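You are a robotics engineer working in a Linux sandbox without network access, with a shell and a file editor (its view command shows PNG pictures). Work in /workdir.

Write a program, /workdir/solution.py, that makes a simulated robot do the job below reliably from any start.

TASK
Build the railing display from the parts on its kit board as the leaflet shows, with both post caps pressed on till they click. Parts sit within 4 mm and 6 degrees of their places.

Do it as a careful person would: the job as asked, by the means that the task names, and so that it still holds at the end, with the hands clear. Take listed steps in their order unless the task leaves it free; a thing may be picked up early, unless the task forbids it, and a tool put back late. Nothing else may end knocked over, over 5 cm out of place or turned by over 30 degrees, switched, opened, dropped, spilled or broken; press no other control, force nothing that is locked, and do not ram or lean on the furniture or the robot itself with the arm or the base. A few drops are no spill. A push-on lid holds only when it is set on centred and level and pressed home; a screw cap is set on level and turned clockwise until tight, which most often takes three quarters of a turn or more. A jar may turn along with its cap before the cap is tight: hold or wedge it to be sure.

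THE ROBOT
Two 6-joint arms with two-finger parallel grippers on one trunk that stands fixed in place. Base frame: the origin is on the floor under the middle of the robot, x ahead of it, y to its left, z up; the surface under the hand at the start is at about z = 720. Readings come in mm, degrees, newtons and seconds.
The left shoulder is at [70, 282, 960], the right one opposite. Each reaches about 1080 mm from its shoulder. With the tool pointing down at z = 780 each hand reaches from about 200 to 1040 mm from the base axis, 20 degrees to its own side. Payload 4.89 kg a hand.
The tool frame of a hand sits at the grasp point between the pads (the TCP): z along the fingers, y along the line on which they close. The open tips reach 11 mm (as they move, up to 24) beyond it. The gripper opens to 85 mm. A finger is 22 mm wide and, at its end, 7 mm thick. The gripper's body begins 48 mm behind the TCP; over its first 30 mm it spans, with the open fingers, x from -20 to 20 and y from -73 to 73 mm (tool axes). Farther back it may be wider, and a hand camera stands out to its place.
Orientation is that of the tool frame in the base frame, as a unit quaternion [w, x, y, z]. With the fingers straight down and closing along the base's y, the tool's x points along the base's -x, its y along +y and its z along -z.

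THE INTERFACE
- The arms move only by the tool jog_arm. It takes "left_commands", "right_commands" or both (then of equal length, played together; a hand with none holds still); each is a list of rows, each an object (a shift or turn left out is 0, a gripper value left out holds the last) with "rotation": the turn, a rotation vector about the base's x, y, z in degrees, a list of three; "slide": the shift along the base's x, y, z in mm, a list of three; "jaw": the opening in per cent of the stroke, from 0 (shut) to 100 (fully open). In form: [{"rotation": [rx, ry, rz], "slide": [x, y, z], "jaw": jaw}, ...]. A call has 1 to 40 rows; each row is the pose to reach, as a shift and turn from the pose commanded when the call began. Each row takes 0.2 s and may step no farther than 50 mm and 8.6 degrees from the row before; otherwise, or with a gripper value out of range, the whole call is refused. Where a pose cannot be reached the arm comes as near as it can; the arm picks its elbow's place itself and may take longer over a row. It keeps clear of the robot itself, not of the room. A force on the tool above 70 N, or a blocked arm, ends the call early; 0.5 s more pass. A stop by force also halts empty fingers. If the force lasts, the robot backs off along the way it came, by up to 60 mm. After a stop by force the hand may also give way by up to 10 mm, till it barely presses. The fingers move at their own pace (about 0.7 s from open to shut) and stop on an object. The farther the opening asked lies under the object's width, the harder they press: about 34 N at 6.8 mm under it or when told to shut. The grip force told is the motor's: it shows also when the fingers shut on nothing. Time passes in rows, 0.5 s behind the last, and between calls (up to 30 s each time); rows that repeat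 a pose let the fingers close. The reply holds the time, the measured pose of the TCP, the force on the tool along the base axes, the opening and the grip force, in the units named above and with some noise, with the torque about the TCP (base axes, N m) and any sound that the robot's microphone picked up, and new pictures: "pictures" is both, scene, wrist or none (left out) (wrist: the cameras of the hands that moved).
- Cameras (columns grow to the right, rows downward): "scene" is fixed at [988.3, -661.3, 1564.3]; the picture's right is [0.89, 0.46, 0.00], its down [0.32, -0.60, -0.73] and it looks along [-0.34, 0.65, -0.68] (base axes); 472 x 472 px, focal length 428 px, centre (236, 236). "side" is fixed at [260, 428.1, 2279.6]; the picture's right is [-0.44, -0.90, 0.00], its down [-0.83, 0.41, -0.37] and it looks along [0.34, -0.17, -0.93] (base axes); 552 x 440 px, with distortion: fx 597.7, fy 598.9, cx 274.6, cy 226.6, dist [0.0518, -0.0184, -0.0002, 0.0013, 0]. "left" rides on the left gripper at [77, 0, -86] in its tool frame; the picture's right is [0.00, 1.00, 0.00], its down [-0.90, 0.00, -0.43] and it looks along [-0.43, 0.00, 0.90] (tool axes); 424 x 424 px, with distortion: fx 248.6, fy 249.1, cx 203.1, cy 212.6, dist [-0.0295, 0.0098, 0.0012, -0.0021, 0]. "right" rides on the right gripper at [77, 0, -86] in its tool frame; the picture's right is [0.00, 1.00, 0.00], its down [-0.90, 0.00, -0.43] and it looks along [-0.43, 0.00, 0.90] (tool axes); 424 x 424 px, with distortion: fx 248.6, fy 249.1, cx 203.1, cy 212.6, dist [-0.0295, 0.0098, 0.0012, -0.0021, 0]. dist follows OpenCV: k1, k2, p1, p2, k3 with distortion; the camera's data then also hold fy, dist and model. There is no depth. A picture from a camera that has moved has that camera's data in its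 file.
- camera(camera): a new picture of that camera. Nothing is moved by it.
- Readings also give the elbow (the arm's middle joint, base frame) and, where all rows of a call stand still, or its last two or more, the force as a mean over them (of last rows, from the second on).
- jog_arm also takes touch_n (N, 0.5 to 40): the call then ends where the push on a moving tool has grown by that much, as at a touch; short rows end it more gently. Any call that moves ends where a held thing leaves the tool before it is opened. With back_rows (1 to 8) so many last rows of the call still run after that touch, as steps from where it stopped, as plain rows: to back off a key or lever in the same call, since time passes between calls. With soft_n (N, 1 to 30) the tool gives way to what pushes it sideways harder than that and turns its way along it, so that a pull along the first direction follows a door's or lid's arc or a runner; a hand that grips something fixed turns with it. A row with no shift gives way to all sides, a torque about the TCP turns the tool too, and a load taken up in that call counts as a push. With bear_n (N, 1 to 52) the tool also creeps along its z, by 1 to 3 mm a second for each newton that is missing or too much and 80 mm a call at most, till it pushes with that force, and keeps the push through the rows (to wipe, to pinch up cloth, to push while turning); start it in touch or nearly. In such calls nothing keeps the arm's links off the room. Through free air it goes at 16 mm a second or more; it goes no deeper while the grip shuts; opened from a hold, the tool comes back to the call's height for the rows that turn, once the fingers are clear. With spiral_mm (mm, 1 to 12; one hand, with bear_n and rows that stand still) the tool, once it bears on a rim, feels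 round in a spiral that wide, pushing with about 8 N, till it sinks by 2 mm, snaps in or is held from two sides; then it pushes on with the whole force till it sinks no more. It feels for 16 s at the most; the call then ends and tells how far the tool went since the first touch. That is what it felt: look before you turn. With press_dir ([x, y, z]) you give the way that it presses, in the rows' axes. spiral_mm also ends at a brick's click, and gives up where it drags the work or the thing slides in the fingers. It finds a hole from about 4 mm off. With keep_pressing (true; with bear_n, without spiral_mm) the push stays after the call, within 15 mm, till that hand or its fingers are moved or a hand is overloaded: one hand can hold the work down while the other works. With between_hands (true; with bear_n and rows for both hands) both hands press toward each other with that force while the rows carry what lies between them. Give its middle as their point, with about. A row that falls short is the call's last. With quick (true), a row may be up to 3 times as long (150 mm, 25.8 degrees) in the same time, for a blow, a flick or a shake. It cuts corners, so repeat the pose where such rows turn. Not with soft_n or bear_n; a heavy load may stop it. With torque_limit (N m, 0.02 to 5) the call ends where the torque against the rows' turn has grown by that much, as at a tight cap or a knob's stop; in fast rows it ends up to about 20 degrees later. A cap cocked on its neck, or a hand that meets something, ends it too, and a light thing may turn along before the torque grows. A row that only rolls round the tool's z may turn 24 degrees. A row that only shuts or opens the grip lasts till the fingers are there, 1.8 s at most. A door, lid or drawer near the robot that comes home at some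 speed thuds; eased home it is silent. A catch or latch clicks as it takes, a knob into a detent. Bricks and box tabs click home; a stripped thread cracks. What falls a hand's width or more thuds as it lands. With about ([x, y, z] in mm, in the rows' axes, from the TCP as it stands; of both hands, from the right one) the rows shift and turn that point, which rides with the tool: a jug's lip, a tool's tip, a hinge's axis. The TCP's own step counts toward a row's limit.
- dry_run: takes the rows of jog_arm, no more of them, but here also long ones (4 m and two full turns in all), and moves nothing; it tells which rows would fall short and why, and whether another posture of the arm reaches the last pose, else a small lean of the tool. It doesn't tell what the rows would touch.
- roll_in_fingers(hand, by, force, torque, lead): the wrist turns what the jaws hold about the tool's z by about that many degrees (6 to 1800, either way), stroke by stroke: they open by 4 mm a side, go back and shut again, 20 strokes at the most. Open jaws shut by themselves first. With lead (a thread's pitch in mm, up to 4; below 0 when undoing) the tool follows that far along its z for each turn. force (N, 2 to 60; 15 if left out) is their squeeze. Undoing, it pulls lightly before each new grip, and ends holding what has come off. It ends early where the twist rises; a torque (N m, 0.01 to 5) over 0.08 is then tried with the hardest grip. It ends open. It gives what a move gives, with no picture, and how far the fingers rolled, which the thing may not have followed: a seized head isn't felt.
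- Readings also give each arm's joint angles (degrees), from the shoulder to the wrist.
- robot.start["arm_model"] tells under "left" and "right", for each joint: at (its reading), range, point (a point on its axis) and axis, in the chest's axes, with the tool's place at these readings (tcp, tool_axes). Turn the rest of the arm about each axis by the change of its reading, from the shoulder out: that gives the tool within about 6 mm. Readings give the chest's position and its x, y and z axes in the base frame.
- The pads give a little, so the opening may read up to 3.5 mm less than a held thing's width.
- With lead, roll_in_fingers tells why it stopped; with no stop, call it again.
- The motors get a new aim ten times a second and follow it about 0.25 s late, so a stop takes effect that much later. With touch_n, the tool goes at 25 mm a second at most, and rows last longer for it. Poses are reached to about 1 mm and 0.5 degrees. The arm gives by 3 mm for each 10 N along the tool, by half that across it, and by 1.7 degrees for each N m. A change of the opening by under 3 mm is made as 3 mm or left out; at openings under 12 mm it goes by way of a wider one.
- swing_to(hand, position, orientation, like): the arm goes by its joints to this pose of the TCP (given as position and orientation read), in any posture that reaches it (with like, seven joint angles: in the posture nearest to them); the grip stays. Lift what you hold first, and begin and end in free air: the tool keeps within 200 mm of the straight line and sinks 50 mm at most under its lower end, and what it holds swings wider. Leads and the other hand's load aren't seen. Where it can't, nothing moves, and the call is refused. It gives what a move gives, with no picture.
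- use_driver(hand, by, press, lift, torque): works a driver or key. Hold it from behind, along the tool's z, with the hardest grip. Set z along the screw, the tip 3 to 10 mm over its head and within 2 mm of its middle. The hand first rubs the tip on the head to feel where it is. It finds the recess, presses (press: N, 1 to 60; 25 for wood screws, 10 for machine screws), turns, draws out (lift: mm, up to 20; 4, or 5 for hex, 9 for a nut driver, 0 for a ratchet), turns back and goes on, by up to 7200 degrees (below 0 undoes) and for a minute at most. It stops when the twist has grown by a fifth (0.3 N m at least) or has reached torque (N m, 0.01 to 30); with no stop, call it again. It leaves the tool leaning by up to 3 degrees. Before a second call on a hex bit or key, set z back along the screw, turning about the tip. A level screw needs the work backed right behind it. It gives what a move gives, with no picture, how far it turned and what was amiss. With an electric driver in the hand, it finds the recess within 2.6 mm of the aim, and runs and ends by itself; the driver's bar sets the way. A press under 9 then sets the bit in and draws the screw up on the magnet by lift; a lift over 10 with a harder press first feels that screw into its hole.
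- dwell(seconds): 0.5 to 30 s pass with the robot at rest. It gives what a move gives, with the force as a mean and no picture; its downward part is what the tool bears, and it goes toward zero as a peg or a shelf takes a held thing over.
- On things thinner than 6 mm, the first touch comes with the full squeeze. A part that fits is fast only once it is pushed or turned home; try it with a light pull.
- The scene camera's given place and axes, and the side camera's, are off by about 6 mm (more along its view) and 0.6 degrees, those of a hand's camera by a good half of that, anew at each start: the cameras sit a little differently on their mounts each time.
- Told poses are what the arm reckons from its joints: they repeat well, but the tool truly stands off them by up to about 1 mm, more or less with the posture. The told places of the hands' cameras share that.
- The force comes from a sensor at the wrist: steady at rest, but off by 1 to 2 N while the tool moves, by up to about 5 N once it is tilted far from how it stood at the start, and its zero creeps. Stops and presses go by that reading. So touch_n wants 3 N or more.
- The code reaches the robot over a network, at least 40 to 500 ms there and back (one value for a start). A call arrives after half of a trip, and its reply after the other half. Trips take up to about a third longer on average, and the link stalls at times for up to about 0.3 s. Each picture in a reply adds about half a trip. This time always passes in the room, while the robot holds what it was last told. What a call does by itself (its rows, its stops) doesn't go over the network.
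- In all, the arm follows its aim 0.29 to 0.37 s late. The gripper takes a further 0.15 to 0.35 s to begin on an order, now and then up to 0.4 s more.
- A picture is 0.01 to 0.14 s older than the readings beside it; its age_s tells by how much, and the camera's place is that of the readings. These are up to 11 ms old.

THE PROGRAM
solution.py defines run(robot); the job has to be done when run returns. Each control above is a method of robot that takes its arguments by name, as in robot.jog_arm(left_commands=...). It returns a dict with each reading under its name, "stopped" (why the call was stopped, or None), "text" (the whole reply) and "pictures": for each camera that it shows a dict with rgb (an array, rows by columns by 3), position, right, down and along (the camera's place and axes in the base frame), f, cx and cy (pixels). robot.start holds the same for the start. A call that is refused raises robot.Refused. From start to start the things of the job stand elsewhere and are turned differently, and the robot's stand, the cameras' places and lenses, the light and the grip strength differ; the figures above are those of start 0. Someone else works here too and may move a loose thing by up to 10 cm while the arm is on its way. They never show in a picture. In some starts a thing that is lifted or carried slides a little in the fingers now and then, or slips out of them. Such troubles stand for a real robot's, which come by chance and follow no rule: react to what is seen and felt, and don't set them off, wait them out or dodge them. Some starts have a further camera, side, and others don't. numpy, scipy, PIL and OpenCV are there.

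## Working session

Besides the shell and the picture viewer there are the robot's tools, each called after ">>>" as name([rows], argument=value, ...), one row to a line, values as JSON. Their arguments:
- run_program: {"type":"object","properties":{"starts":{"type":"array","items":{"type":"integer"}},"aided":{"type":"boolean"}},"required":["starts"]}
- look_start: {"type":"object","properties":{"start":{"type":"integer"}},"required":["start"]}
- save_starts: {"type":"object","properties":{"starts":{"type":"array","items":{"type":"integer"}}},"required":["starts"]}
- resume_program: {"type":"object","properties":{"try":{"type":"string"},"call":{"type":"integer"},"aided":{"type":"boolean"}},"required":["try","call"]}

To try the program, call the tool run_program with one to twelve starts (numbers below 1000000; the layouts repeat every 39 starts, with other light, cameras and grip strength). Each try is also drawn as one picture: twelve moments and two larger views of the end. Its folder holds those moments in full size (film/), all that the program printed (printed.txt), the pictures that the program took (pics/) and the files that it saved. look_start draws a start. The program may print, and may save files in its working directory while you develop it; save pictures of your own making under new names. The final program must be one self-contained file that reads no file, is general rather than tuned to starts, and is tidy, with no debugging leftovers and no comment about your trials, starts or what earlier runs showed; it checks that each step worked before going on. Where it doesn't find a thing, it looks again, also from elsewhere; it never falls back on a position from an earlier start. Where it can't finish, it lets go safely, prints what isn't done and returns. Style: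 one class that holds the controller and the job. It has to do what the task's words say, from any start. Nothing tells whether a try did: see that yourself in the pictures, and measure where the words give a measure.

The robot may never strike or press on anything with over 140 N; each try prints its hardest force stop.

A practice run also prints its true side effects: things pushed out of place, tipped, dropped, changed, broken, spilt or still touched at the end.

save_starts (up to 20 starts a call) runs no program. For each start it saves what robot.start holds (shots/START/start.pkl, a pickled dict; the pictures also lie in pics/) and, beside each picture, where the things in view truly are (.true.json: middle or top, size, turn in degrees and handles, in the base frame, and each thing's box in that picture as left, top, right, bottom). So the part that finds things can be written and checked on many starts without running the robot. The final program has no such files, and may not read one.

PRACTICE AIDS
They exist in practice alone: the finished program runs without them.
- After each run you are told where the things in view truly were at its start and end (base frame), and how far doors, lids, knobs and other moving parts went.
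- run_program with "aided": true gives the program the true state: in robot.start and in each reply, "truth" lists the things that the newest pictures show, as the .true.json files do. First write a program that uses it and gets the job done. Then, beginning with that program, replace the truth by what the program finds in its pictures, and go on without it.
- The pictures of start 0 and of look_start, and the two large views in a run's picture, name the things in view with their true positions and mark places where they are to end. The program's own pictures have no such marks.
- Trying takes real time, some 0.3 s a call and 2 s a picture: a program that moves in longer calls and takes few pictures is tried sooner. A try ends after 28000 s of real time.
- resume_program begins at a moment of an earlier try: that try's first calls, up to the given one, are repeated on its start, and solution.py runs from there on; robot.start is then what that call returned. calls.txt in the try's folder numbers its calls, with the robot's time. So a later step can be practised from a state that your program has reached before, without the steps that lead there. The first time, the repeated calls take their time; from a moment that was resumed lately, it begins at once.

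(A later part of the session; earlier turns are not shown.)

```bash
cd /workdir && cat src/e_plan.py
```

```text
from d_search import *  # BUILD


# ---------------------------------------------------------------------------- planning

# The room that fingers, finger links, palm, camera, wrist and arm links must have.
CLOSE_MARGINS = np.array([1.8] * 2 + [3] * 4 + [4, 4, 6, 6, 8] + [12] * 5)
TRAVEL_MARGINS = np.array([14] * 11 + [18] * 5)
BACK_OFF, FINGER_PLAY = 70.0, 12.0

# Where the pads may lie on a part: the half length and the height range of the pinched faces,
# then the places along them and up them at which the pads are tried.
ALONG_RAILS = (-100, -70, -35, 0, 35, 70, 100)
GRIP_FACES = {
    "collar": (37, (0, 18), (-27, -14, 0, 14, 27), (10, 14, 17)),
    "sleeve": (28, (0, 220), (-14, 0, 14), (14, 80, 110, 140, 200, 208)),
    "support": (3, (0, 45), (-4, 0, 4), (10, 16, 22, 29, 35)),
    "bottom rail": (140, (0, 30), ALONG_RAILS, (10, 15, 20, 24)),
    "guide rail": (140, (0, 22), ALONG_RAILS, (13, 17, 23)),
    "baluster": (3, (0, 146), (-4, 0, 4), (2, 5, 8, 30, 73, 116, 138, 141, 144)),
    "hand rail": (119, (0, 23), ALONG_RAILS, (9, 13, 17, 23)),
    "cap": (30, (10, 20.5), (-14, 0, 14), (12, 15, 18))}
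# The same for a rail that lies on its side and is pinched by its top and bottom; heights count from its middle.
SIDEWAYS_FACES = {"bottom rail": (140, (-15, 15), (-35, 0, 35), (0, 5, 9)),
                  "guide rail": (140, (-15, 15), (-35, 0, 35), (0, 5, 9)),
                  "hand rail": (119, (16, 24), (-35, 0, 35), (14, 18))}


def jaw_widths(model, grasps):
    """A part's width between the pads in each grasp, and the opening with which the fingers pass it."""
    narrow = np.where(np.abs(grasps[..., 2, 1]) > 0.7, model.size[2], model.size[1])
    return narrow, np.minimum(narrow + FINGER_PLAY, STROKE)


def grippers(narrow, wide):
    """The gripper's solids for each of many pairs of openings."""
    pairs, which = np.unique(np.c_[narrow, wide], axis=0, return_inverse=True)
    return np.reshape([gripper_solids(*pair) for pair in pairs], (-1, 11, 16))[which.ravel()]


@lru_cache(maxsize=None)
def grasps_of(name):
    """Poses of the tool in a part's axes, each with its cost and the middle and spread of its contact."""
    model, rows = MODELS[name], []
    sides = [(side, GRIP_FACES[name]) for side in pose(turn=rot("z", [0, 90] if model is SLEEVE else [0]))]
    if name in SIDEWAYS_FACES:
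        sides.append((pose(model.middle, rot("x", 90)), SIDEWAYS_FACES[name]))
    for side, (half, (low, high), alongs, heights) in sides:
        tip = fingertip(jaw_widths(model, side)[0])
        pad = np.array([(x, 0, tip - z) for x in range(-10, 11, 2) for z in range(1, 37, 2)], float)
        for along, height, pitch, roll in product(alongs, heights, range(0, 360, 15), (0, 180)):
            frame = pose((along, 0, height), rot("y", pitch) @ DOWN @ rot("z", roll)) @ pose((0, 0, 9 - tip))
            contact = apply(frame, pad)
            contact = contact[(np.abs(contact[:, 0]) < half) & (contact[:, 2] > low) & (contact[:, 2] < high)]
            if len(contact) >= (14 if half < 5 else 28):
                spread = np.sqrt(contact.var(0).sum())
                rows.append((side @ frame, apply(side, contact.mean(0)), spread, 8 / spread + abs(along) / (2 * half + 30)))
    frames, contacts, spreads, costs = map(np.array, zip(*rows))
    gripper = grippers(*jaw_widths(model, frames))
    gripper[:, :2, 13] -= 0.6
    margins = np.r_[0, 0, CLOSE_MARGINS[2:11]]
    fits = np.all([(gaps(placed(frames @ pose((0, 0, -back)), gripper), model.solids) > margins).all(1)
                   for back in (0, 20, 45)], 0)
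    return Record(frames=frames[fits], contacts=contacts[fits], spreads=spreads[fits], costs=costs[fits])


def clearance(hand, tools, gripper, obstacles, margins):
    """By how much the arm keeps its margins at each pose of the tool."""
    bodies = np.concatenate([placed(tools, gripper), link_solids(hand, solve_arm(hand, tools)[0])], 1)
    return (gaps(bodies, obstacles, margins.max() + 8) - margins).min(1)


def way_costs(hand, model, frames, way, obstacles, slack):
    """What it costs the arm to move a part along a way; the fingers shut or open at its first pose."""
    narrow, wide = jaw_widths(model, frames)
    stops = [way[0], *(frame for start, end in zip(way, way[1:]) for frame in straight(start, end, 35))]
    checks = [(stop, 0, (narrow, narrow)) for stop in stops[:0:-1]]
    checks = [(way[0], 0, (narrow, wide)), *checks, *((way[0], share * BACK_OFF, (wide, wide)) for share in (0.3, 1))]
    first, room = solve_arm(hand, way[0] @ frames)
    alive = np.nonzero(room > -4 * slack)[0]
    for stop, back, _ in checks[1:]:
        joints, more = solve_arm(hand, stop @ frames[alive] @ pose((0, 0, -back)))
        room[alive] = np.where(np.abs(joints - first[alive]).max(1) < 90, np.minimum(room[alive], more), -90)
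        alive = alive[room[alive] > -4 * slack]
    spare = np.full(len(frames), 8.0)
    for stop, back, (least, most) in checks:
        tools, gripper = stop @ frames[alive] @ pose((0, 0, -back)), grippers(least[alive], most[alive])
        spare[alive] = np.minimum(spare[alive], clearance(hand, tools, gripper, obstacles, CLOSE_MARGINS))
        alive = alive[spare[alive] > -slack]
    costs = np.full(len(frames), np.inf)
    costs[alive] = (2 / (1.5 + spare[alive]) + 8 / (4 + np.maximum(room[alive], 0))
                    + 0.4 * (1 + frames[alive, :3, 2] @ way[0][2, :3]))
    return costs


def grasp_costs(hand, model, grasps, ways, obstacles, flips=False, slack=0.0):
    """For each grasp the least cost over the ways and the part's equal turns, with that way and turn.

    A part is stood on its head only where flips are allowed, and then unwillingly.
    """
    twins = model.symmetry[(model.symmetry[:, 2, 2] > 0) | flips]
    frames = (twins[:, None] @ grasps.frames).reshape(-1, 4, 4)
    arms = np.einsum("tij,nj->tni", twins[:, :3, :3], model.middle - grasps.contacts).reshape(-1, 3)
    costs = []
    for way in ways:
        sag = np.abs(np.sum(np.cross(arms, way[0][2, :3]) * frames[:, :3, 1], 1)).reshape(len(twins), -1)
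        costs.append(way_costs(hand, model, frames, way, obstacles, slack).reshape(len(twins), -1)
                     + sag * model.size.max() / (2500 * grasps.spreads) + 1.5 * (twins[:, 2, 2:3] < 0)
                     + 0.04 * way[0][2, 3] - 0.04 * min(other[0][2, 3] for other in ways))
    costs = np.concatenate(costs)
    way, twin = np.divmod(costs.argmin(0), len(twins))
    return Record(costs=costs.min(0), way=way, twin=twins[twin])


def lifted(frame):
    """The way straight up from a pose."""
    return np.array([frame, pose(45 * UP) @ frame])


def way_out(thing, obstacles):
    """The way straight up from where a part is, far enough to free it from what is round it."""
    frames = pose(np.outer((45, 85, 125, 165), UP)) @ thing.pose
    free = gaps(placed(frames, thing.shape.solids), obstacles, 10).min(1) > 5
    return np.array([thing.pose, frames[free.argmax()]])


def stages(thing, site, obstacles):
    """Poses in which a part can wait on flat ground within reach: the freest in each stretch of the table.

    A cap or a rail that has rolled over may be stood on its edge or end, half way to being righted.
    """
    model, stands = thing.shape, [np.eye(3)]
    if model is SLEEVE:
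        stands += [rot("x", 180), rot("x", 90), rot("x", -90), rot("y", -90)]
    elif model is BALUSTER:
        stands = [rot("x", 90)]
    elif thing.pose[2, 2] < 0.5 and model is not SUPPORT:
        stands.append(rot("y", 90))
    grid = flat_grid((-200, -540), (100, 540))[::3, ::4].reshape(-1, 3)
    tall, frames = obstacles[bounds(obstacles)[1][:, 2] > site[2, 3] + 1], []
    for stand in stands:
        for heading in rot("z", np.arange(0, 360 / min(len(model.symmetry), 4) if stand[2, 2] > 0.5 else 360, 30)):
            stance = resting(model, heading @ stand, 0)
            box = grid[:, None] + 1.1 * np.concatenate([corners(model, stance, share) for share in (0, 1)])
            levels = ground_level(box)
            flat = (np.ptp(levels, axis=1) == 0) & (box[..., 0] > TABLE_LOW[0] + 15).all(1)
            spots = grid[flat] + levels[flat, :1] * UP
            body = placed(site @ pose(spots) @ stance, model.solids)
            room = gaps(body, tall, 60).min(1)
            risk = exposure(site, apply(site, spots + apply(stance, model.middle)))
            merits = np.where(room > 16, room - 2 * risk - 0.1 * spots[:, 0] - 0.02 * np.abs(spots[:, 1]), -np.inf)
            stretch = np.digitize(spots[:, 1], (-220, 220))
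            for number in np.unique(stretch[merits > -np.inf]):
                frames.append(site @ pose(spots[np.where(stretch == number, merits, -np.inf).argmax()]) @ stance)
    return frames


def slides(thing, site, obstacles):
    """Shifts by which a part can be slid over the ground without meeting anything or nearing the table's edge."""
    shifts = np.concatenate([length * rot("z", np.arange(0, 360, 30))[:, :, 0] for length in (30, 60, 100, 150)])
    room = gaps(placed(pose(np.linspace(shifts / 4, shifts, 6) + 4 * UP) @ thing.pose, thing.shape.solids), obstacles)
    ends = apply(inverse(site), middle_of(thing) + shifts)[:, :2]
    return shifts[(room.min((0, 2)) > 0) & ((ends > TABLE_LOW + 35) & (ends < TABLE_HIGH - 35)).all(1)]


def joint_path(hand, start, end, step=25.0):
    """Joint angles on the straight way between two postures, about step mm of the tool apart."""
    coarse = tool_pose(hand, np.linspace(start, end, 9))
    length = norm(np.diff(coarse[:, :3, 3], axis=0), axis=1).sum() + 2.0 * np.abs(end - start)[3:].max()
    return np.linspace(start, end, int(length / step) + 2)


def eased_rows(hand, start, end):
    """Tool poses between two postures, slow at both ends and within the limits of a row."""
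    for count in range(2, 400):
        share = np.linspace(0, 1, count + 1)
        tools = tool_pose(hand, start + np.outer(share - 0.11 * np.sin(2 * np.pi * share), end - start))
        turn = Rotation.from_matrix(tools[1:, :3, :3] @ np.swapaxes(tools[:-1, :3, :3], 1, 2)).magnitude()
        if norm(np.diff(tools[:, :3, 3], axis=0), axis=1).max() < 42 and np.degrees(turn.max()) < 7.6:
            break
    return tools[1:]


def detours(hand, start, end):
    """Postures through which a way may lead: above its ends, low between them, and drawn back toward the shoulder."""
    tools = tool_pose(hand, np.linspace(start, end, 6))
    backed = tools[[0, -1]] @ pose((0, 0, -90))
    tools[:, :3, 3] = np.linspace(tools[0, :3, 3], tools[-1, :3, 3], 6)
    level = tools.copy()
    level[:, 2, 3] = tools[:, 2, 3].min()
    tools = np.concatenate([level, tools[[tools[:, 2, 3].argmax()]]])
    home = unit((np.diag(MIRROR[hand])[:3] * SHOULDER - tools[:, :3, 3]) * (1, 1, 0))
    shifted = [pose(up * UP + back * home) @ tools for up, back in product((25, 80, 145, 215, 280), (0, 90, 200))]
    postures, room = solve_arm(hand, np.concatenate(shifted + [backed]))
    return postures[room > 0]


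def exposure(site, places):
    """How much harm a fall from these places could do: it grows with the height and toward the table's edges."""
    x, y, height = apply(inverse(site), places).T
    inside = np.minimum(x - TABLE_LOW[0], TABLE_HIGH[1] - np.abs(y))
    return 1 + np.abs(height) / 60 + 30 * np.exp(-np.maximum(inside, -20) / (20 + 0.4 * np.abs(height)))


def plan_travel(hand, start, end, gripper, groups, site):
    """Postures that lead from start to end clear of several groups of obstacles, or None.

    The gripper's solids may be followed by those of its load, which is then kept low and over
    the table.  Next to both ends, where the arm may have less room, the room only has to grow.
    The best way through a net of postures is checked leg by leg; blocked legs are struck out,
    and the net grows as needed.
    """
    margins = np.r_[TRAVEL_MARGINS[:11], np.full(len(gripper) - 11, 12), TRAVEL_MARGINS[11:]]

    def room_at(joints):
        tools = tool_pose(hand, joints)
        bodies = np.concatenate([placed(tools, gripper), link_solids(hand, joints)], 1)
        return tools[:, :3, 3], np.hstack([gaps(bodies, group, margins.max()) - margins for group in groups])

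    ends, end_room = room_at(np.array([start, end]))

    def clear(joints):
        places, room = room_at(joints)
        growth = np.interp(norm(places - ends[:, None], axis=2), (0, 30, 90, 1090), (0, 3, 8, 158))
        needed = (end_room[:, None] - 1 + growth[..., None]).min(0)
        return (room >= np.minimum(needed, 0) - 1e-6).all(1)

    random, checked = np.random.default_rng(0), {}
    nodes, more = np.array([start, end]), detours(hand, start, end)
    for spread in (8, 15, 25, 25):
        nodes = np.concatenate([nodes, more[clear(more)]])
        steps = np.abs(nodes[:, None] - nodes) * (1, 1, 1, 0.6, 0.6, 0.4)
        lengths = norm(steps, axis=2) ** 1.1 + 15
        if len(gripper) > 11:
            harm = exposure(site, unpack(placed(tool_pose(hand, nodes), gripper[11:]))[1].mean(1))
            lengths = (lengths - 10) * (harm + harm[:, None])
        for _ in range(400):
            for leg in [leg for leg, free in checked.items() if not free]:
                lengths[leg] = lengths[leg[::-1]] = 0
            before, route = dijkstra(lengths, indices=1, return_predecessors=True)[1], [0]
            while route[-1] > 1 or route == [0]:
                route.append(before[route[-1]])
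            if route[-1] < 0:
                break
            for leg in map(tuple, np.sort(list(zip(route, route[1:])))):
                if leg not in checked:
                    checked[leg] = clear(joint_path(hand, *nodes[list(leg)], 12)).all()
                if not checked[leg]:
                    break
            else:
                return nodes[route]
        pairs = nodes[random.integers(len(nodes), size=(2, 60))]
        more = pairs[0] + (pairs[1] - pairs[0]) * random.random((60, 1)) ** 3 + random.normal(0, spread, (60, 6))
        more = more[joint_room(more) > 0]
    return None


def tool_turns(pitches):
    return np.array([rot("z", heading) @ rot("y", -pitch) @ DOWN for heading in range(0, 360, 15) for pitch in pitches])


def fingertip_poses(point):
    """Tool poses in which the lowest part of the shut fingers rests on the point."""
    turn = tool_turns(range(-45, 46, 15))
    tips = np.outer(-9 * np.sign(turn[:, 2, 0].round(3)), (1, 0, 0)) + fingertip(0) * UP
    return pose(point - np.einsum("nij,nj->ni", turn, tips), turn)


def viewpoints(target, distances):
    """Tool poses whose camera has the target well in view, with the cameras' places."""
    turn = tool_turns(range(-90, 61, 15))
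    ray = turn @ rot("y", 11 - CAMERA_SLANT)[:, 2]
    eyes = np.concatenate([target - distance * ray for distance in distances])
    turn = np.tile(turn, (len(distances), 1, 1))
    return pose(eyes - turn @ CAMERA_PLACE, turn), eyes


# ---------------------------------------------------------------------------- the leaflet


def building_steps():
    """The steps in their order.

    Each has the part's place in site axes, ways to it from the last pose backward (as forward
    shift, rise and turn), points on earlier parts that it has to meet, the force with which it
    is lowered and, for a sleeve, the collar that it goes into.
    """
    steps = []

    def add(model, place, turn, ways, meets=(), push=9.0, inside=None):
        goal = pose(place, rot("z", turn))
        steps.append(Record(shape=model, goal=goal, ways=ways, meets=meets, push=push, inside=inside, thing=None))
        return steps[-1]

    sides = (POST_Y, -POST_Y)
    collars = [add(COLLAR, (0, y, PLATE), 0, [[(0, rise, 0), (0, rise + 6, 0), (0, 120, 0)] for rise in (0, 3)], push=5.0) for y in sides]
    sleeves = [add(SLEEVE, (0, y, PLATE), -90 * np.sign(y), [[(0, 0, 0), (0, 118, 0)]], inside=collar)
               for y, collar in zip(sides, collars)]
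    add(SUPPORT, (0, 0, PLATE), 0, [[(0, 0, 0), (0, 24, 0)]])
    rails = []
    for model, z in ((BOTTOM_RAIL, 73), (GUIDE_RAIL, 203)):
        swings = [[(0, 0, 0), (0, 22, 0), (0, 22, turn), (-110, 35, turn)] for turn in (24, -24)]
        rails.append(add(model, (0, 0, z), 90, swings, [(sleeve, (37, 0, z - PLATE), 1) for sleeve in sleeves]))
    for y in HOLES[::-1]:
        add(BALUSTER, (0, y, 78), 0, [[(0, rise, 0), (0, 154, 0)] for rise in (14, 18, 22)], [(rail, (y, 0, 22), 1) for rail in rails], 6.0)
    add(HAND_RAIL, (0, 0, 213), 90, [[(0, 0, 0), (0, 31, 0)]],
        [(sleeve, (28, 0, 215), (0, 1, 0)) for sleeve in sleeves] + [(rails[1], (x, 0, 22), (1, 0, 1)) for x in (119, -119)])
    for y, sleeve in zip(sides, sleeves):
        add(CAP, (0, y, 238), 0, [[(0, 6, 0), (0, 20, 0)]], [(sleeve, corner, 1) for corner in ring(25, 25, 220)], 5.0)
    return steps


def seat(step, site):
    """Where a step's part belongs, given where the parts that it meets have come to sit."""
    goal = site @ step.goal
    slopes, misses = [np.diag([0.01] * 3 + [0.05] * 3)], [np.zeros(6)]
    for earlier, point, weight in filter(lambda meeting: meeting[0].thing, step.meets):
        planned = apply(site @ earlier.goal, point)
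        weight = np.broadcast_to(weight, 3)
        slopes.append(weight[:, None] * np.c_[np.eye(3), np.radians(np.cross(planned - goal[:3, 3], np.eye(3)))])
        misses.append(weight * (apply(earlier.thing.pose, point) - planned))
    return nudge(goal, np.linalg.lstsq(np.vstack(slopes), np.concatenate(misses), rcond=None)[0], goal[:3, 3])


def way_poses(step, site, way):
    goal = seat(step, site)
    return np.array([nudge(goal, np.r_[site[:3, 0] * ahead + goal[:3, 2] * rise, turn * UP], goal[:3, 3])
                     for ahead, rise, turn in way])


def misfit(thing, goal):
    """How far a part's edges are from where they belong, given that its equal turns don't count."""
    points = thing.shape.points
    return min(norm(apply(twin, points) - apply(goal, points), axis=1).max() for twin in thing.pose @ thing.shape.symmetry)


def corners(model, frame, share=1.0):
    """The corners of a part's box at a share of its height."""
    return apply(frame, ring(*model.size[:2] / 2, share * model.size[2]))
```

```bash
cd /workdir && sed -n 1,400p src/f_job.py
```

```text
from e_plan import *  # BUILD


# ---------------------------------------------------------------------------- the job

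PARKED = {"left": pose((520, 450, 1100), DOWN), "right": pose((480, -400, 1150), DOWN)}
# Where the hands look from: the TCP in site axes, its heading and its forward pitch.
SURVEY = {"left": [(-90, -100, 340, -35, 15), (-140, 130, 340, 0, 0), (-70, 170, 330, 45, 20), (-10, 390, 330, 70, 0),
                   (-130, 480, 330, 0, 0), (-50, 510, 320, -70, 5)],
          "right": [(-140, -480, 380, 0, 0), (-90, -400, 380, -70, 5), (-60, -530, 380, 75, 0), (10, -420, 360, 10, 20),
                    (-130, -230, 350, 0, 5), (-40, -170, 350, 20, 30)]}
# Standard deviations of a part's pose: held fast or slid in the fingers (tool axes), and where it was last seen.
HELD, SLID = np.array([1, 0.8, 1, 0.5, 0.7, 0.5]), np.array([6, 0.8, 6, 0.6, 7, 0.6])
AS_SEEN, AS_SEEN_FLAT = np.array([2, 2, 2, 1.5, 1.5, 2]), np.array([2, 2, 0.4, 0.1, 0.1, 2])
SETBACKS, ROUNDS, EXCHANGE_COST, HELD_SLACK = 8, 100, 3.0, 1.2
SEATED, IN_PLACE, FAR_OFF, ARM_GAP, HOVER, SAG = 6.0, 4.5, 50.0, 22.0, 25.0, 25.0


class Setback(Exception):
    """Something didn't go as planned; the step may be tried again."""


class RailingBuilder:
    """Drives the arms and the cameras through the steps of the leaflet."""

    def __init__(self, robot):
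        self.robot, self.reading = robot, robot.start
        self.mounts = {camera: Record(pose=np.eye(4)) for camera in (*HANDS, "scene")}
        self.pine = dict.fromkeys(self.mounts, PINE_TINT)
        self.steps, self.base, self.things = building_steps(), None, []
        self.load, self.grip = dict.fromkeys(HANDS), dict.fromkeys(HANDS)
        self.lost, self.setbacks, self.clicked, self.doubts = [], 0, False, []
        self.random = np.random.default_rng(0)

    # ------------------------------------------------------------------------ where things are

    @property
    def site(self):
        return self.base.pose

    def tool(self, hand):
        w, x, y, z = self.reading[hand + "_orientation"]
        return pose(self.reading[hand + "_position"], Rotation.from_quat([x, y, z, w]).as_matrix())

    def joints(self, hand):
        return np.delete(self.reading[hand + "_joint angles"], 2)

    def opening(self, hand):
        return float(np.clip(self.reading[hand + "_grip_width"], 0, STROKE))

    def gripper(self, hand):
        return gripper_solids(self.opening(hand), self.opening(hand))

    def arm(self, hand):
        return np.concatenate([placed(self.tool(hand), self.gripper(hand)), link_solids(hand, self.joints(hand))])

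    def others(self, *excepted):
        """The base, and after it all parts but the given ones."""
        return [self.base] + [thing for thing in self.things if not any(thing is other for other in excepted)]

    def scenery(self, *excepted):
        return np.concatenate([placed(self.site, ROOM), solids_of(self.others(*excepted))])

    def other_arm(self, hand):
        return padded(self.arm(OTHER[hand]), ARM_GAP)

    def below(self, height):
        """The space in front of the robot up to a height over the board, as an obstacle."""
        return placed(self.site, block((-400, -2000, -700), (2000, 2000, height))[None])

    def obstacles(self, hand):
        return np.concatenate([self.scenery(self.load[hand]), self.other_arm(hand)])

    def loose(self, model=None):
        return [thing for thing in self.things
                if not thing.seated and not thing.holder and (model is None or thing.shape is model)]

    def missing(self):
        names = [LEAFLET.name] + [step.shape.name for step in self.steps]
        for thing in self.things:
            names.remove(thing.shape.name)
        return [MODELS[name] for name in names]

    def lacks(self, model):
        return any(other is model for other in self.missing())

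    def forget(self, thing):
        self.things = self.others(thing)[1:]
        self.lost.append(thing)

    def due(self, model=None):
        """The first step that is still to do, of all or of those for one kind of part."""
        return next((step for step in self.steps if not step.thing and (model is None or step.shape is model)), None)

    def to_come(self, step=None):
        """The solids of the parts that are still to be put in, up to a step."""
        earlier = takewhile(lambda other: other is not step, self.steps)
        return solids_of([make_thing(other.shape, self.site @ other.goal) for other in earlier if not other.thing])

    def busy_hand(self):
        return next((hand for hand in HANDS if self.load[hand]), None)

    # ------------------------------------------------------------------------ moving

    def jog(self, hand, rows, **options):
        """One call of the arm; afterwards the load is where the hand is, unless it has been lost."""
        try:
            self.reading = self.robot.jog_arm(**{hand + "_commands": rows}, **options)
        except self.robot.Refused as refusal:
            raise Setback(f"a move was refused: {refusal}") from refusal
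        self.clicked |= any(word in str(self.reading.get("heard")) for word in ("snap", "click"))
        thing = self.load[hand]
        if thing:
            thing.pose = self.tool(hand) @ self.grip[hand]
            if self.opening(hand) < jaw_widths(thing.shape, inverse(self.grip[hand]))[0] - 6:
                self.load[hand] = None
                self.forget(thing)
                raise Setback(f"the {thing.shape.name} slipped out of the fingers")
        return self.reading["stopped"]

    def play(self, hand, tools, **options):
        """Takes the tool through the poses and tells why it stopped short, if it did."""
        for first in range(0, len(tools), 40):
            twists = [twist_between(self.tool(hand), tool).tolist() for tool in tools[first:first + 40]]
            stopped = self.jog(hand, [{"slide": twist[:3], "rotation": twist[3:]} for twist in twists], **options)
            if stopped:
                return stopped
        return None

    def slide(self, hand, tool, step=20, **options):
        return self.play(hand, straight(self.tool(hand), tool, step), **options)

    def set_jaw(self, hand, opening):
        self.jog(hand, [{"jaw": float(100 * opening / STROKE)}])

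    def route(self, hand, tool, more=np.zeros((0, 16))):
        """Postures that lead a hand to a pose, or None; a load gets room to slide down in the fingers if that can be had."""
        joints, room = solve_arm(hand, tool)
        if room < -8 or clearance(hand, tool[None], self.gripper(hand), self.other_arm(hand), CLOSE_MARGINS)[0] < 0:
            return None
        groups = [self.scenery(self.load[hand]), self.other_arm(hand), self.below(36), more]
        for sags in ((0, SAG), (0,)) if self.load[hand] else ((),):
            loads = [placed(pose(-sag * self.tool(hand)[2, :3]) @ self.grip[hand], self.load[hand].shape.solids) for sag in sags]
            route = plan_travel(hand, self.joints(hand), joints, np.concatenate([self.gripper(hand), *loads]), groups, self.site)
            if route is not None:
                return route
        return None

    def follow(self, hand, route):
        if route is None:
            raise Setback(f"there is no clear way for the {hand} hand")
        rows = np.concatenate([eased_rows(hand, start, end) for start, end in zip(route, route[1:])])
        stopped = self.play(hand, rows)
        if not stopped and norm(twist_between(self.tool(hand), rows[-1])) > 2.5:
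            stopped = self.slide(hand, rows[-1])
        if stopped or norm(twist_between(self.tool(hand), rows[-1])) > 5:
            raise Setback(f"the {hand} hand fell short: {stopped}")

    def travel(self, hand, tool):
        """Takes a hand to a pose; if the other one bars the way, that one is parked first."""
        route = self.route(hand, tool)
        if route is None:
            self.follow(OTHER[hand], self.route(OTHER[hand], PARKED[OTHER[hand]]))
            route = self.route(hand, tool)
        self.follow(hand, route)

    def park(self, hand):
        if norm(twist_between(self.tool(hand), PARKED[hand])) > 10:
            self.travel(hand, PARKED[hand])

    # ------------------------------------------------------------------------ looking

    def view(self, camera, picture=None):
        """A new picture, ready for fitting."""
        picture = picture or self.robot.camera(camera=camera)["pictures"][camera]
        robot = np.concatenate([self.arm(hand)[:8 if hand == camera else None] for hand in HANDS])
        view = make_view(picture, camera, self.mounts[camera], robot)
        if self.base:
            balance(view, self.site, solids_of(self.others(), "shade"), self.pine[camera])
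            self.pine[camera] = view.pine
        return view

    def look_at(self, hand, points, distance, apart, more=np.zeros((0, 16))):
        """Moves a free hand to where its camera sees the points, and not along the directions in apart."""
        target = points.mean(0)
        tools, eyes = viewpoints(target, distance + np.array([0, 50, 100, 160, 240]))
        joints, room = solve_arm(hand, tools)
        tools, eyes, joints = tools[room > 5], eyes[room > 5], joints[room > 5]
        obstacles = np.concatenate([self.obstacles(hand), more])
        free = clearance(hand, tools, self.gripper(hand), obstacles, TRAVEL_MARGINS + 6) > 0
        tools, eyes, joints = tools[free], eyes[free], joints[free]
        screens = np.concatenate([solids_of(self.others(), "shade"), placed(self.site, ROOM), self.arm(OTHER[hand])])
        rays = unit(target - eyes)
        crossing = (tools[:, 1, 3] - self.tool(OTHER[hand])[1, 3]) * MIRROR[hand][1, 1]
        costs = (3 * np.mean([hidden(eyes, point, screens) for point in points], 0) + norm(eyes - target, axis=1) / 250
                 + np.abs(joints - self.joints(hand)).max(1) / 250 + np.abs(angle_between(rays, -UP) - 40) / 60
                 + sum(np.maximum(rays @ unit(ray), 0) ** 4 for ray in apart) + np.maximum(crossing, 0) / 200)
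        for best in costs.argsort()[:4]:
            route = self.route(hand, tools[best], more)
            if route is not None:
                self.follow(hand, route)
                return self.view(hand)
        return None

    def find_base(self):
        """Finds the base in the first pictures or, failing that, with the hands held out elsewhere."""
        views = [self.view(camera, self.robot.start["pictures"].get(camera)) for camera in self.mounts]
        for place in ((640, 230, 1130), (640, 430, 1130), (560, 60, 1150), None):
            base = search_base(views)
            if base.support > 0.55:
                self.base = base
                return
            if place:
                self.slide("left", pose(place, DOWN), 30)
                views = [self.view(camera) for camera in self.mounts]
        raise Setback("the display's base is nowhere to be seen")

    def survey(self, shift=(0, 0, 0), turn=0):
        """Pictures of the whole table from both hands, which stay above all that may stand on it."""
        views = []
        for hand in HANDS:
            self.park(OTHER[hand])
            self.set_jaw(hand, STROKE)
            for *place, heading, pitch in SURVEY[hand]:
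                tool = self.site @ pose(np.add(place, shift), rot("z", heading + turn) @ rot("y", -pitch) @ DOWN)
                homeward = unit((np.diag(MIRROR[hand])[:3] * SHOULDER - tool[:3, 3]) * (1, 1, 0))
                tools = pose(np.outer(np.arange(0, 400, 10), homeward)) @ tool
                free = clearance(hand, tools, self.gripper(hand), self.obstacles(hand), TRAVEL_MARGINS + 15) > 0
                tool = tools[(free & (solve_arm(hand, tools)[1] > 6)).argmax()]
                route = self.route(hand, tool, self.below(245))
                if route is not None:
                    self.follow(hand, route)
                    views.append(self.view(hand))
        return views

    def calibrate(self, views, reaches):
        """Fits the base, the parts and the cameras' mounts together."""
        unknowns = [free_pose(self.base, RESTING)]
        unknowns[0].start = pose((0, 0, TABLE_Z + BOARD_THICKNESS - self.site[2, 3])) @ self.site
        unknowns += [free_pose(thing, LOOSE) for thing in self.things]
        errors = [unknown(self.mounts[hand], "pose", MOUNT_ERROR, (0, 0, 0)) for hand in HANDS]
        errors += [unknown(view, "drift", ARM_ERROR, view.told[:3, 3]) for view in views]
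        for error in errors:
            error.start = np.eye(4)
        fit(views, self.others(), unknowns + errors, [], reaches)

    def take_stock(self):
        """Finds the base and every part, and calibrates the hand cameras on them."""
        self.find_base()
        views = self.survey()
        self.calibrate(views, COARSE_TO_FINE)
        self.search(views)
        self.calibrate(views, FINE)
        if self.missing():
            self.find_missing()

    def search(self, views, lost=None, **stretch):
        """Adds to the known parts those missing ones that the pictures show.

        Balusters are looked for in their rack first, and a lost part under where it last was.
        """
        if self.lacks(LEAFLET):
            self.things += search_leaflet(views, self.site, self.others())
        for y in HOLES:
            if self.lacks(BALUSTER):
                frame = self.site @ pose((*RACK_MIDDLE + (0, y), 0))
                thing = best_fit(views, BALUSTER, [frame], self.others(), np.array([3, 3, 0.5, 2, 2, 1]))
                if merit(thing) > 0.55 and thing.seen > 40 and clash(thing, self.site, self.things) < 30:
                    self.things.append(thing)
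        if lost and self.lacks(lost.shape):
            thing = best_fit(views, lost.shape, pose(np.outer(np.arange(12, -160, -12), UP)) @ lost.pose, self.others())
            if merit(thing) > 0.62 and thing.seen > 40 and -6 < clash(thing, self.site, self.others()) < 30:
                self.things.append(thing)
        self.things += search([model for model in self.missing() if model is not LEAFLET],
                              views, self.site, self.others(), **stretch)

    def search_round(self, lost):
        """Looks from three sides at the stretch of the table where a part was lost."""
        spot = np.clip(apply(inverse(self.site), middle_of(lost))[:2], TABLE_LOW + 40, TABLE_HIGH - 40)
        points = apply(self.site, circle(90, 30, spot, 8))
        hand = "left" if spot[1] > -200 else "right"
        self.park(OTHER[hand])
        self.set_jaw(hand, STROKE)
        views = []
        for _ in range(3):
            views += filter(None, [self.look_at(hand, points, 370, [view.told[:3, 2] for view in views], self.below(230))])
        if views:
            self.review(views)
            self.search(views, lost, low=np.maximum(spot - 220, TABLE_LOW - 20), high=np.minimum(spot + 220, TABLE_HIGH))

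    def search_table(self):
        """Checks the known parts and looks for the missing ones all over the table, from new places."""
        views = self.survey(self.random.uniform((-35, -45, 0), (35, 45, 20)), self.random.uniform(-30, 30))
        self.review(views)
        self.search(views)

    def find_missing(self):
        """Looks for parts where they were lost, and then everywhere."""
        for _ in range(3):
            if self.lost and self.missing():
                self.search_round(self.lost.pop(0))
        for _ in range(2):
            if self.missing():
                self.search_table()
        self.lost = []

    def review(self, views, wanted=None):
        """Fits the loose parts anew and strikes off those that have left; a wanted part must show clearly."""
        for thing in self.loose():
            sigma = AS_SEEN_FLAT if np.abs(thing.pose[2, :3]).max() > np.cos(np.radians(0.6)) else AS_SEEN
            check = best_fit(views, thing.shape, [thing.pose], self.others(thing), sigma, (6, 4, 3, 2))
            if check.seen > 50 and merit(check) < 0.55:
                shifted = best_fit(views, thing.shape, [thing.pose], self.others(thing), LOOSE / 2)
                check = shifted if merit(shifted) > max(merit(check) + 0.15, 0.6) else check
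            least_seen, least_merit = (25, TRUSTED) if thing is wanted and not self.setbacks else (50, 0.3)
            if check.seen > least_seen and merit(check) < least_merit:
                self.forget(thing)
            elif check.seen > 50 and merit(check) > TRUSTED:
                thing.pose = check.pose

    def measure(self, views, thing, belief):
        """Fits a part together with the seated ones, so that errors of the arms and cameras cancel."""
        near = [other for other in self.others(thing)[1:] if other.seated]
        unknowns = [belief] + [free_pose(other, NEARLY) for other in near]
        unknowns += [unknown(view, "drift", ARM_ERROR, view.told[:3, 3]) for view in views]
        fit(views, [thing, self.base, *near], unknowns, self.others(thing, *near)[1:], FINE)

    def measure_grip(self, hand, views):
        """Finds out how the load sits in the fingers; it counts as slid or turned only if that fits clearly better."""
        thing, tool = self.load[hand], self.tool(hand)
        pads = apply(tool, 8 * UP)

        def belief(item, sigma):
            return free_pose(item, sigma, tool[:3, :3], apply(inverse(item.pose), pads))

        def fitted(frame, sigma):
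            rival = make_thing(thing.shape, frame)
            fit(views, [rival], [belief(rival, sigma)], self.others(thing))
            return rival

        downward = unit(tool[2, 1] * tool[:3, 1] - UP)
        held = fitted(thing.pose, HELD)
        slid = likeliest([fitted(pose(depth * downward) @ thing.pose, SLID) for depth in range(0, 36, 7)], lead=1)
        if merit(slid) < 0.55:
            slips = [(x, 0, z, 0, turn, 0) for x, z, turn in product((-9, 0, 9), (-9, 0, 9, 18), range(-36, 37, 12))]
            slips += [(x, 0, 0, 0, 0, 0) for x in range(-108, 109, 12) if abs(x) < thing.shape.size[0] / 2]
            slid = likeliest([slid] + [fitted(tool @ nudge(self.grip[hand], np.array(slip, float), 8 * UP), SLID)
                                       for slip in slips])
        best = slid if merit(slid) > merit(held) + 0.08 else held
        if thing.shape is SLEEVE:
            turned = [fitted(frame, HELD) for frame in best.pose @ look_alikes(SLEEVE)[1:]]
            best = likeliest([best] + [rival for rival in turned if rival.seen > 100 and merit(rival) > 0.58], lead=4)
        if merit(best) > 0.35:
            thing.pose = best.pose
            self.measure(views, thing, belief(thing, HELD))
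            self.grip[hand] = inverse(tool) @ thing.pose

    # ------------------------------------------------------------------------ choosing

    def ways(self, step):
        return [way_poses(step, self.site, way) for way in step.ways]

    def leeway(self):
        """How far the margins of a plan may be cut; it grows with each setback."""
        return min(0.3 * self.setbacks, 0.9)

    def step_costs(self, step, obstacles):
        """What each grasp costs each hand as the step's part is put in."""
        grasps = grasps_of(step.shape.name)
        return np.array([grasp_costs(hand, step.shape, grasps, self.ways(step), obstacles, True, self.leeway()).costs
                         for hand in HANDS])

    def stage_values(self, thing):
        """Places where a part can wait for its step, what each costs to go on from, and what each grasp costs then."""
        model = thing.shape
        step, grasps = self.due(model), grasps_of(model.name)
        obstacles = np.concatenate([self.scenery(thing), self.to_come(step)])
        frames = stages(thing, self.site, obstacles)
        onward = direct = self.step_costs(step, obstacles)
        table = np.array([[grasp_costs(hand, model, grasps, [lifted(frame)], obstacles).costs for hand in HANDS]
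                          for frame in frames]).reshape(len(frames), *direct.shape)
        risks = exposure(self.site, np.reshape([apply(frame, model.middle) for frame in frames], (-1, 3)))
        for _ in range(3):
            values = (table + grasps.costs + onward).min((1, 2)) + EXCHANGE_COST + 0.1 * risks
            staged = (table + values[:, None, None]).min(0, initial=np.inf)
            onward = np.minimum(direct, staged)
        return Record(frames=frames, values=values, staged=staged, onward=onward)

    def pick_costs(self, thing, hand, around):
        return grasp_costs(hand, thing.shape, grasps_of(thing.shape.name), [way_out(thing, around)], around, False, self.leeway())

    def can_take(self, thing, around):
        return any(self.pick_costs(thing, hand, around).costs.min() < np.inf for hand in HANDS)

    def choose_pick(self, things, step=None):
        """The part, hand and grasp that do a step most easily, or else lead to a place to set the part down."""
        model = things[0].shape
        grasps = grasps_of(model.name)
        picks = [[self.pick_costs(thing, hand, self.scenery(thing)) for hand in HANDS] for thing in things]
        costs = np.array([[pick.costs + index for index, pick in enumerate(pair)] for pair in picks])
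```

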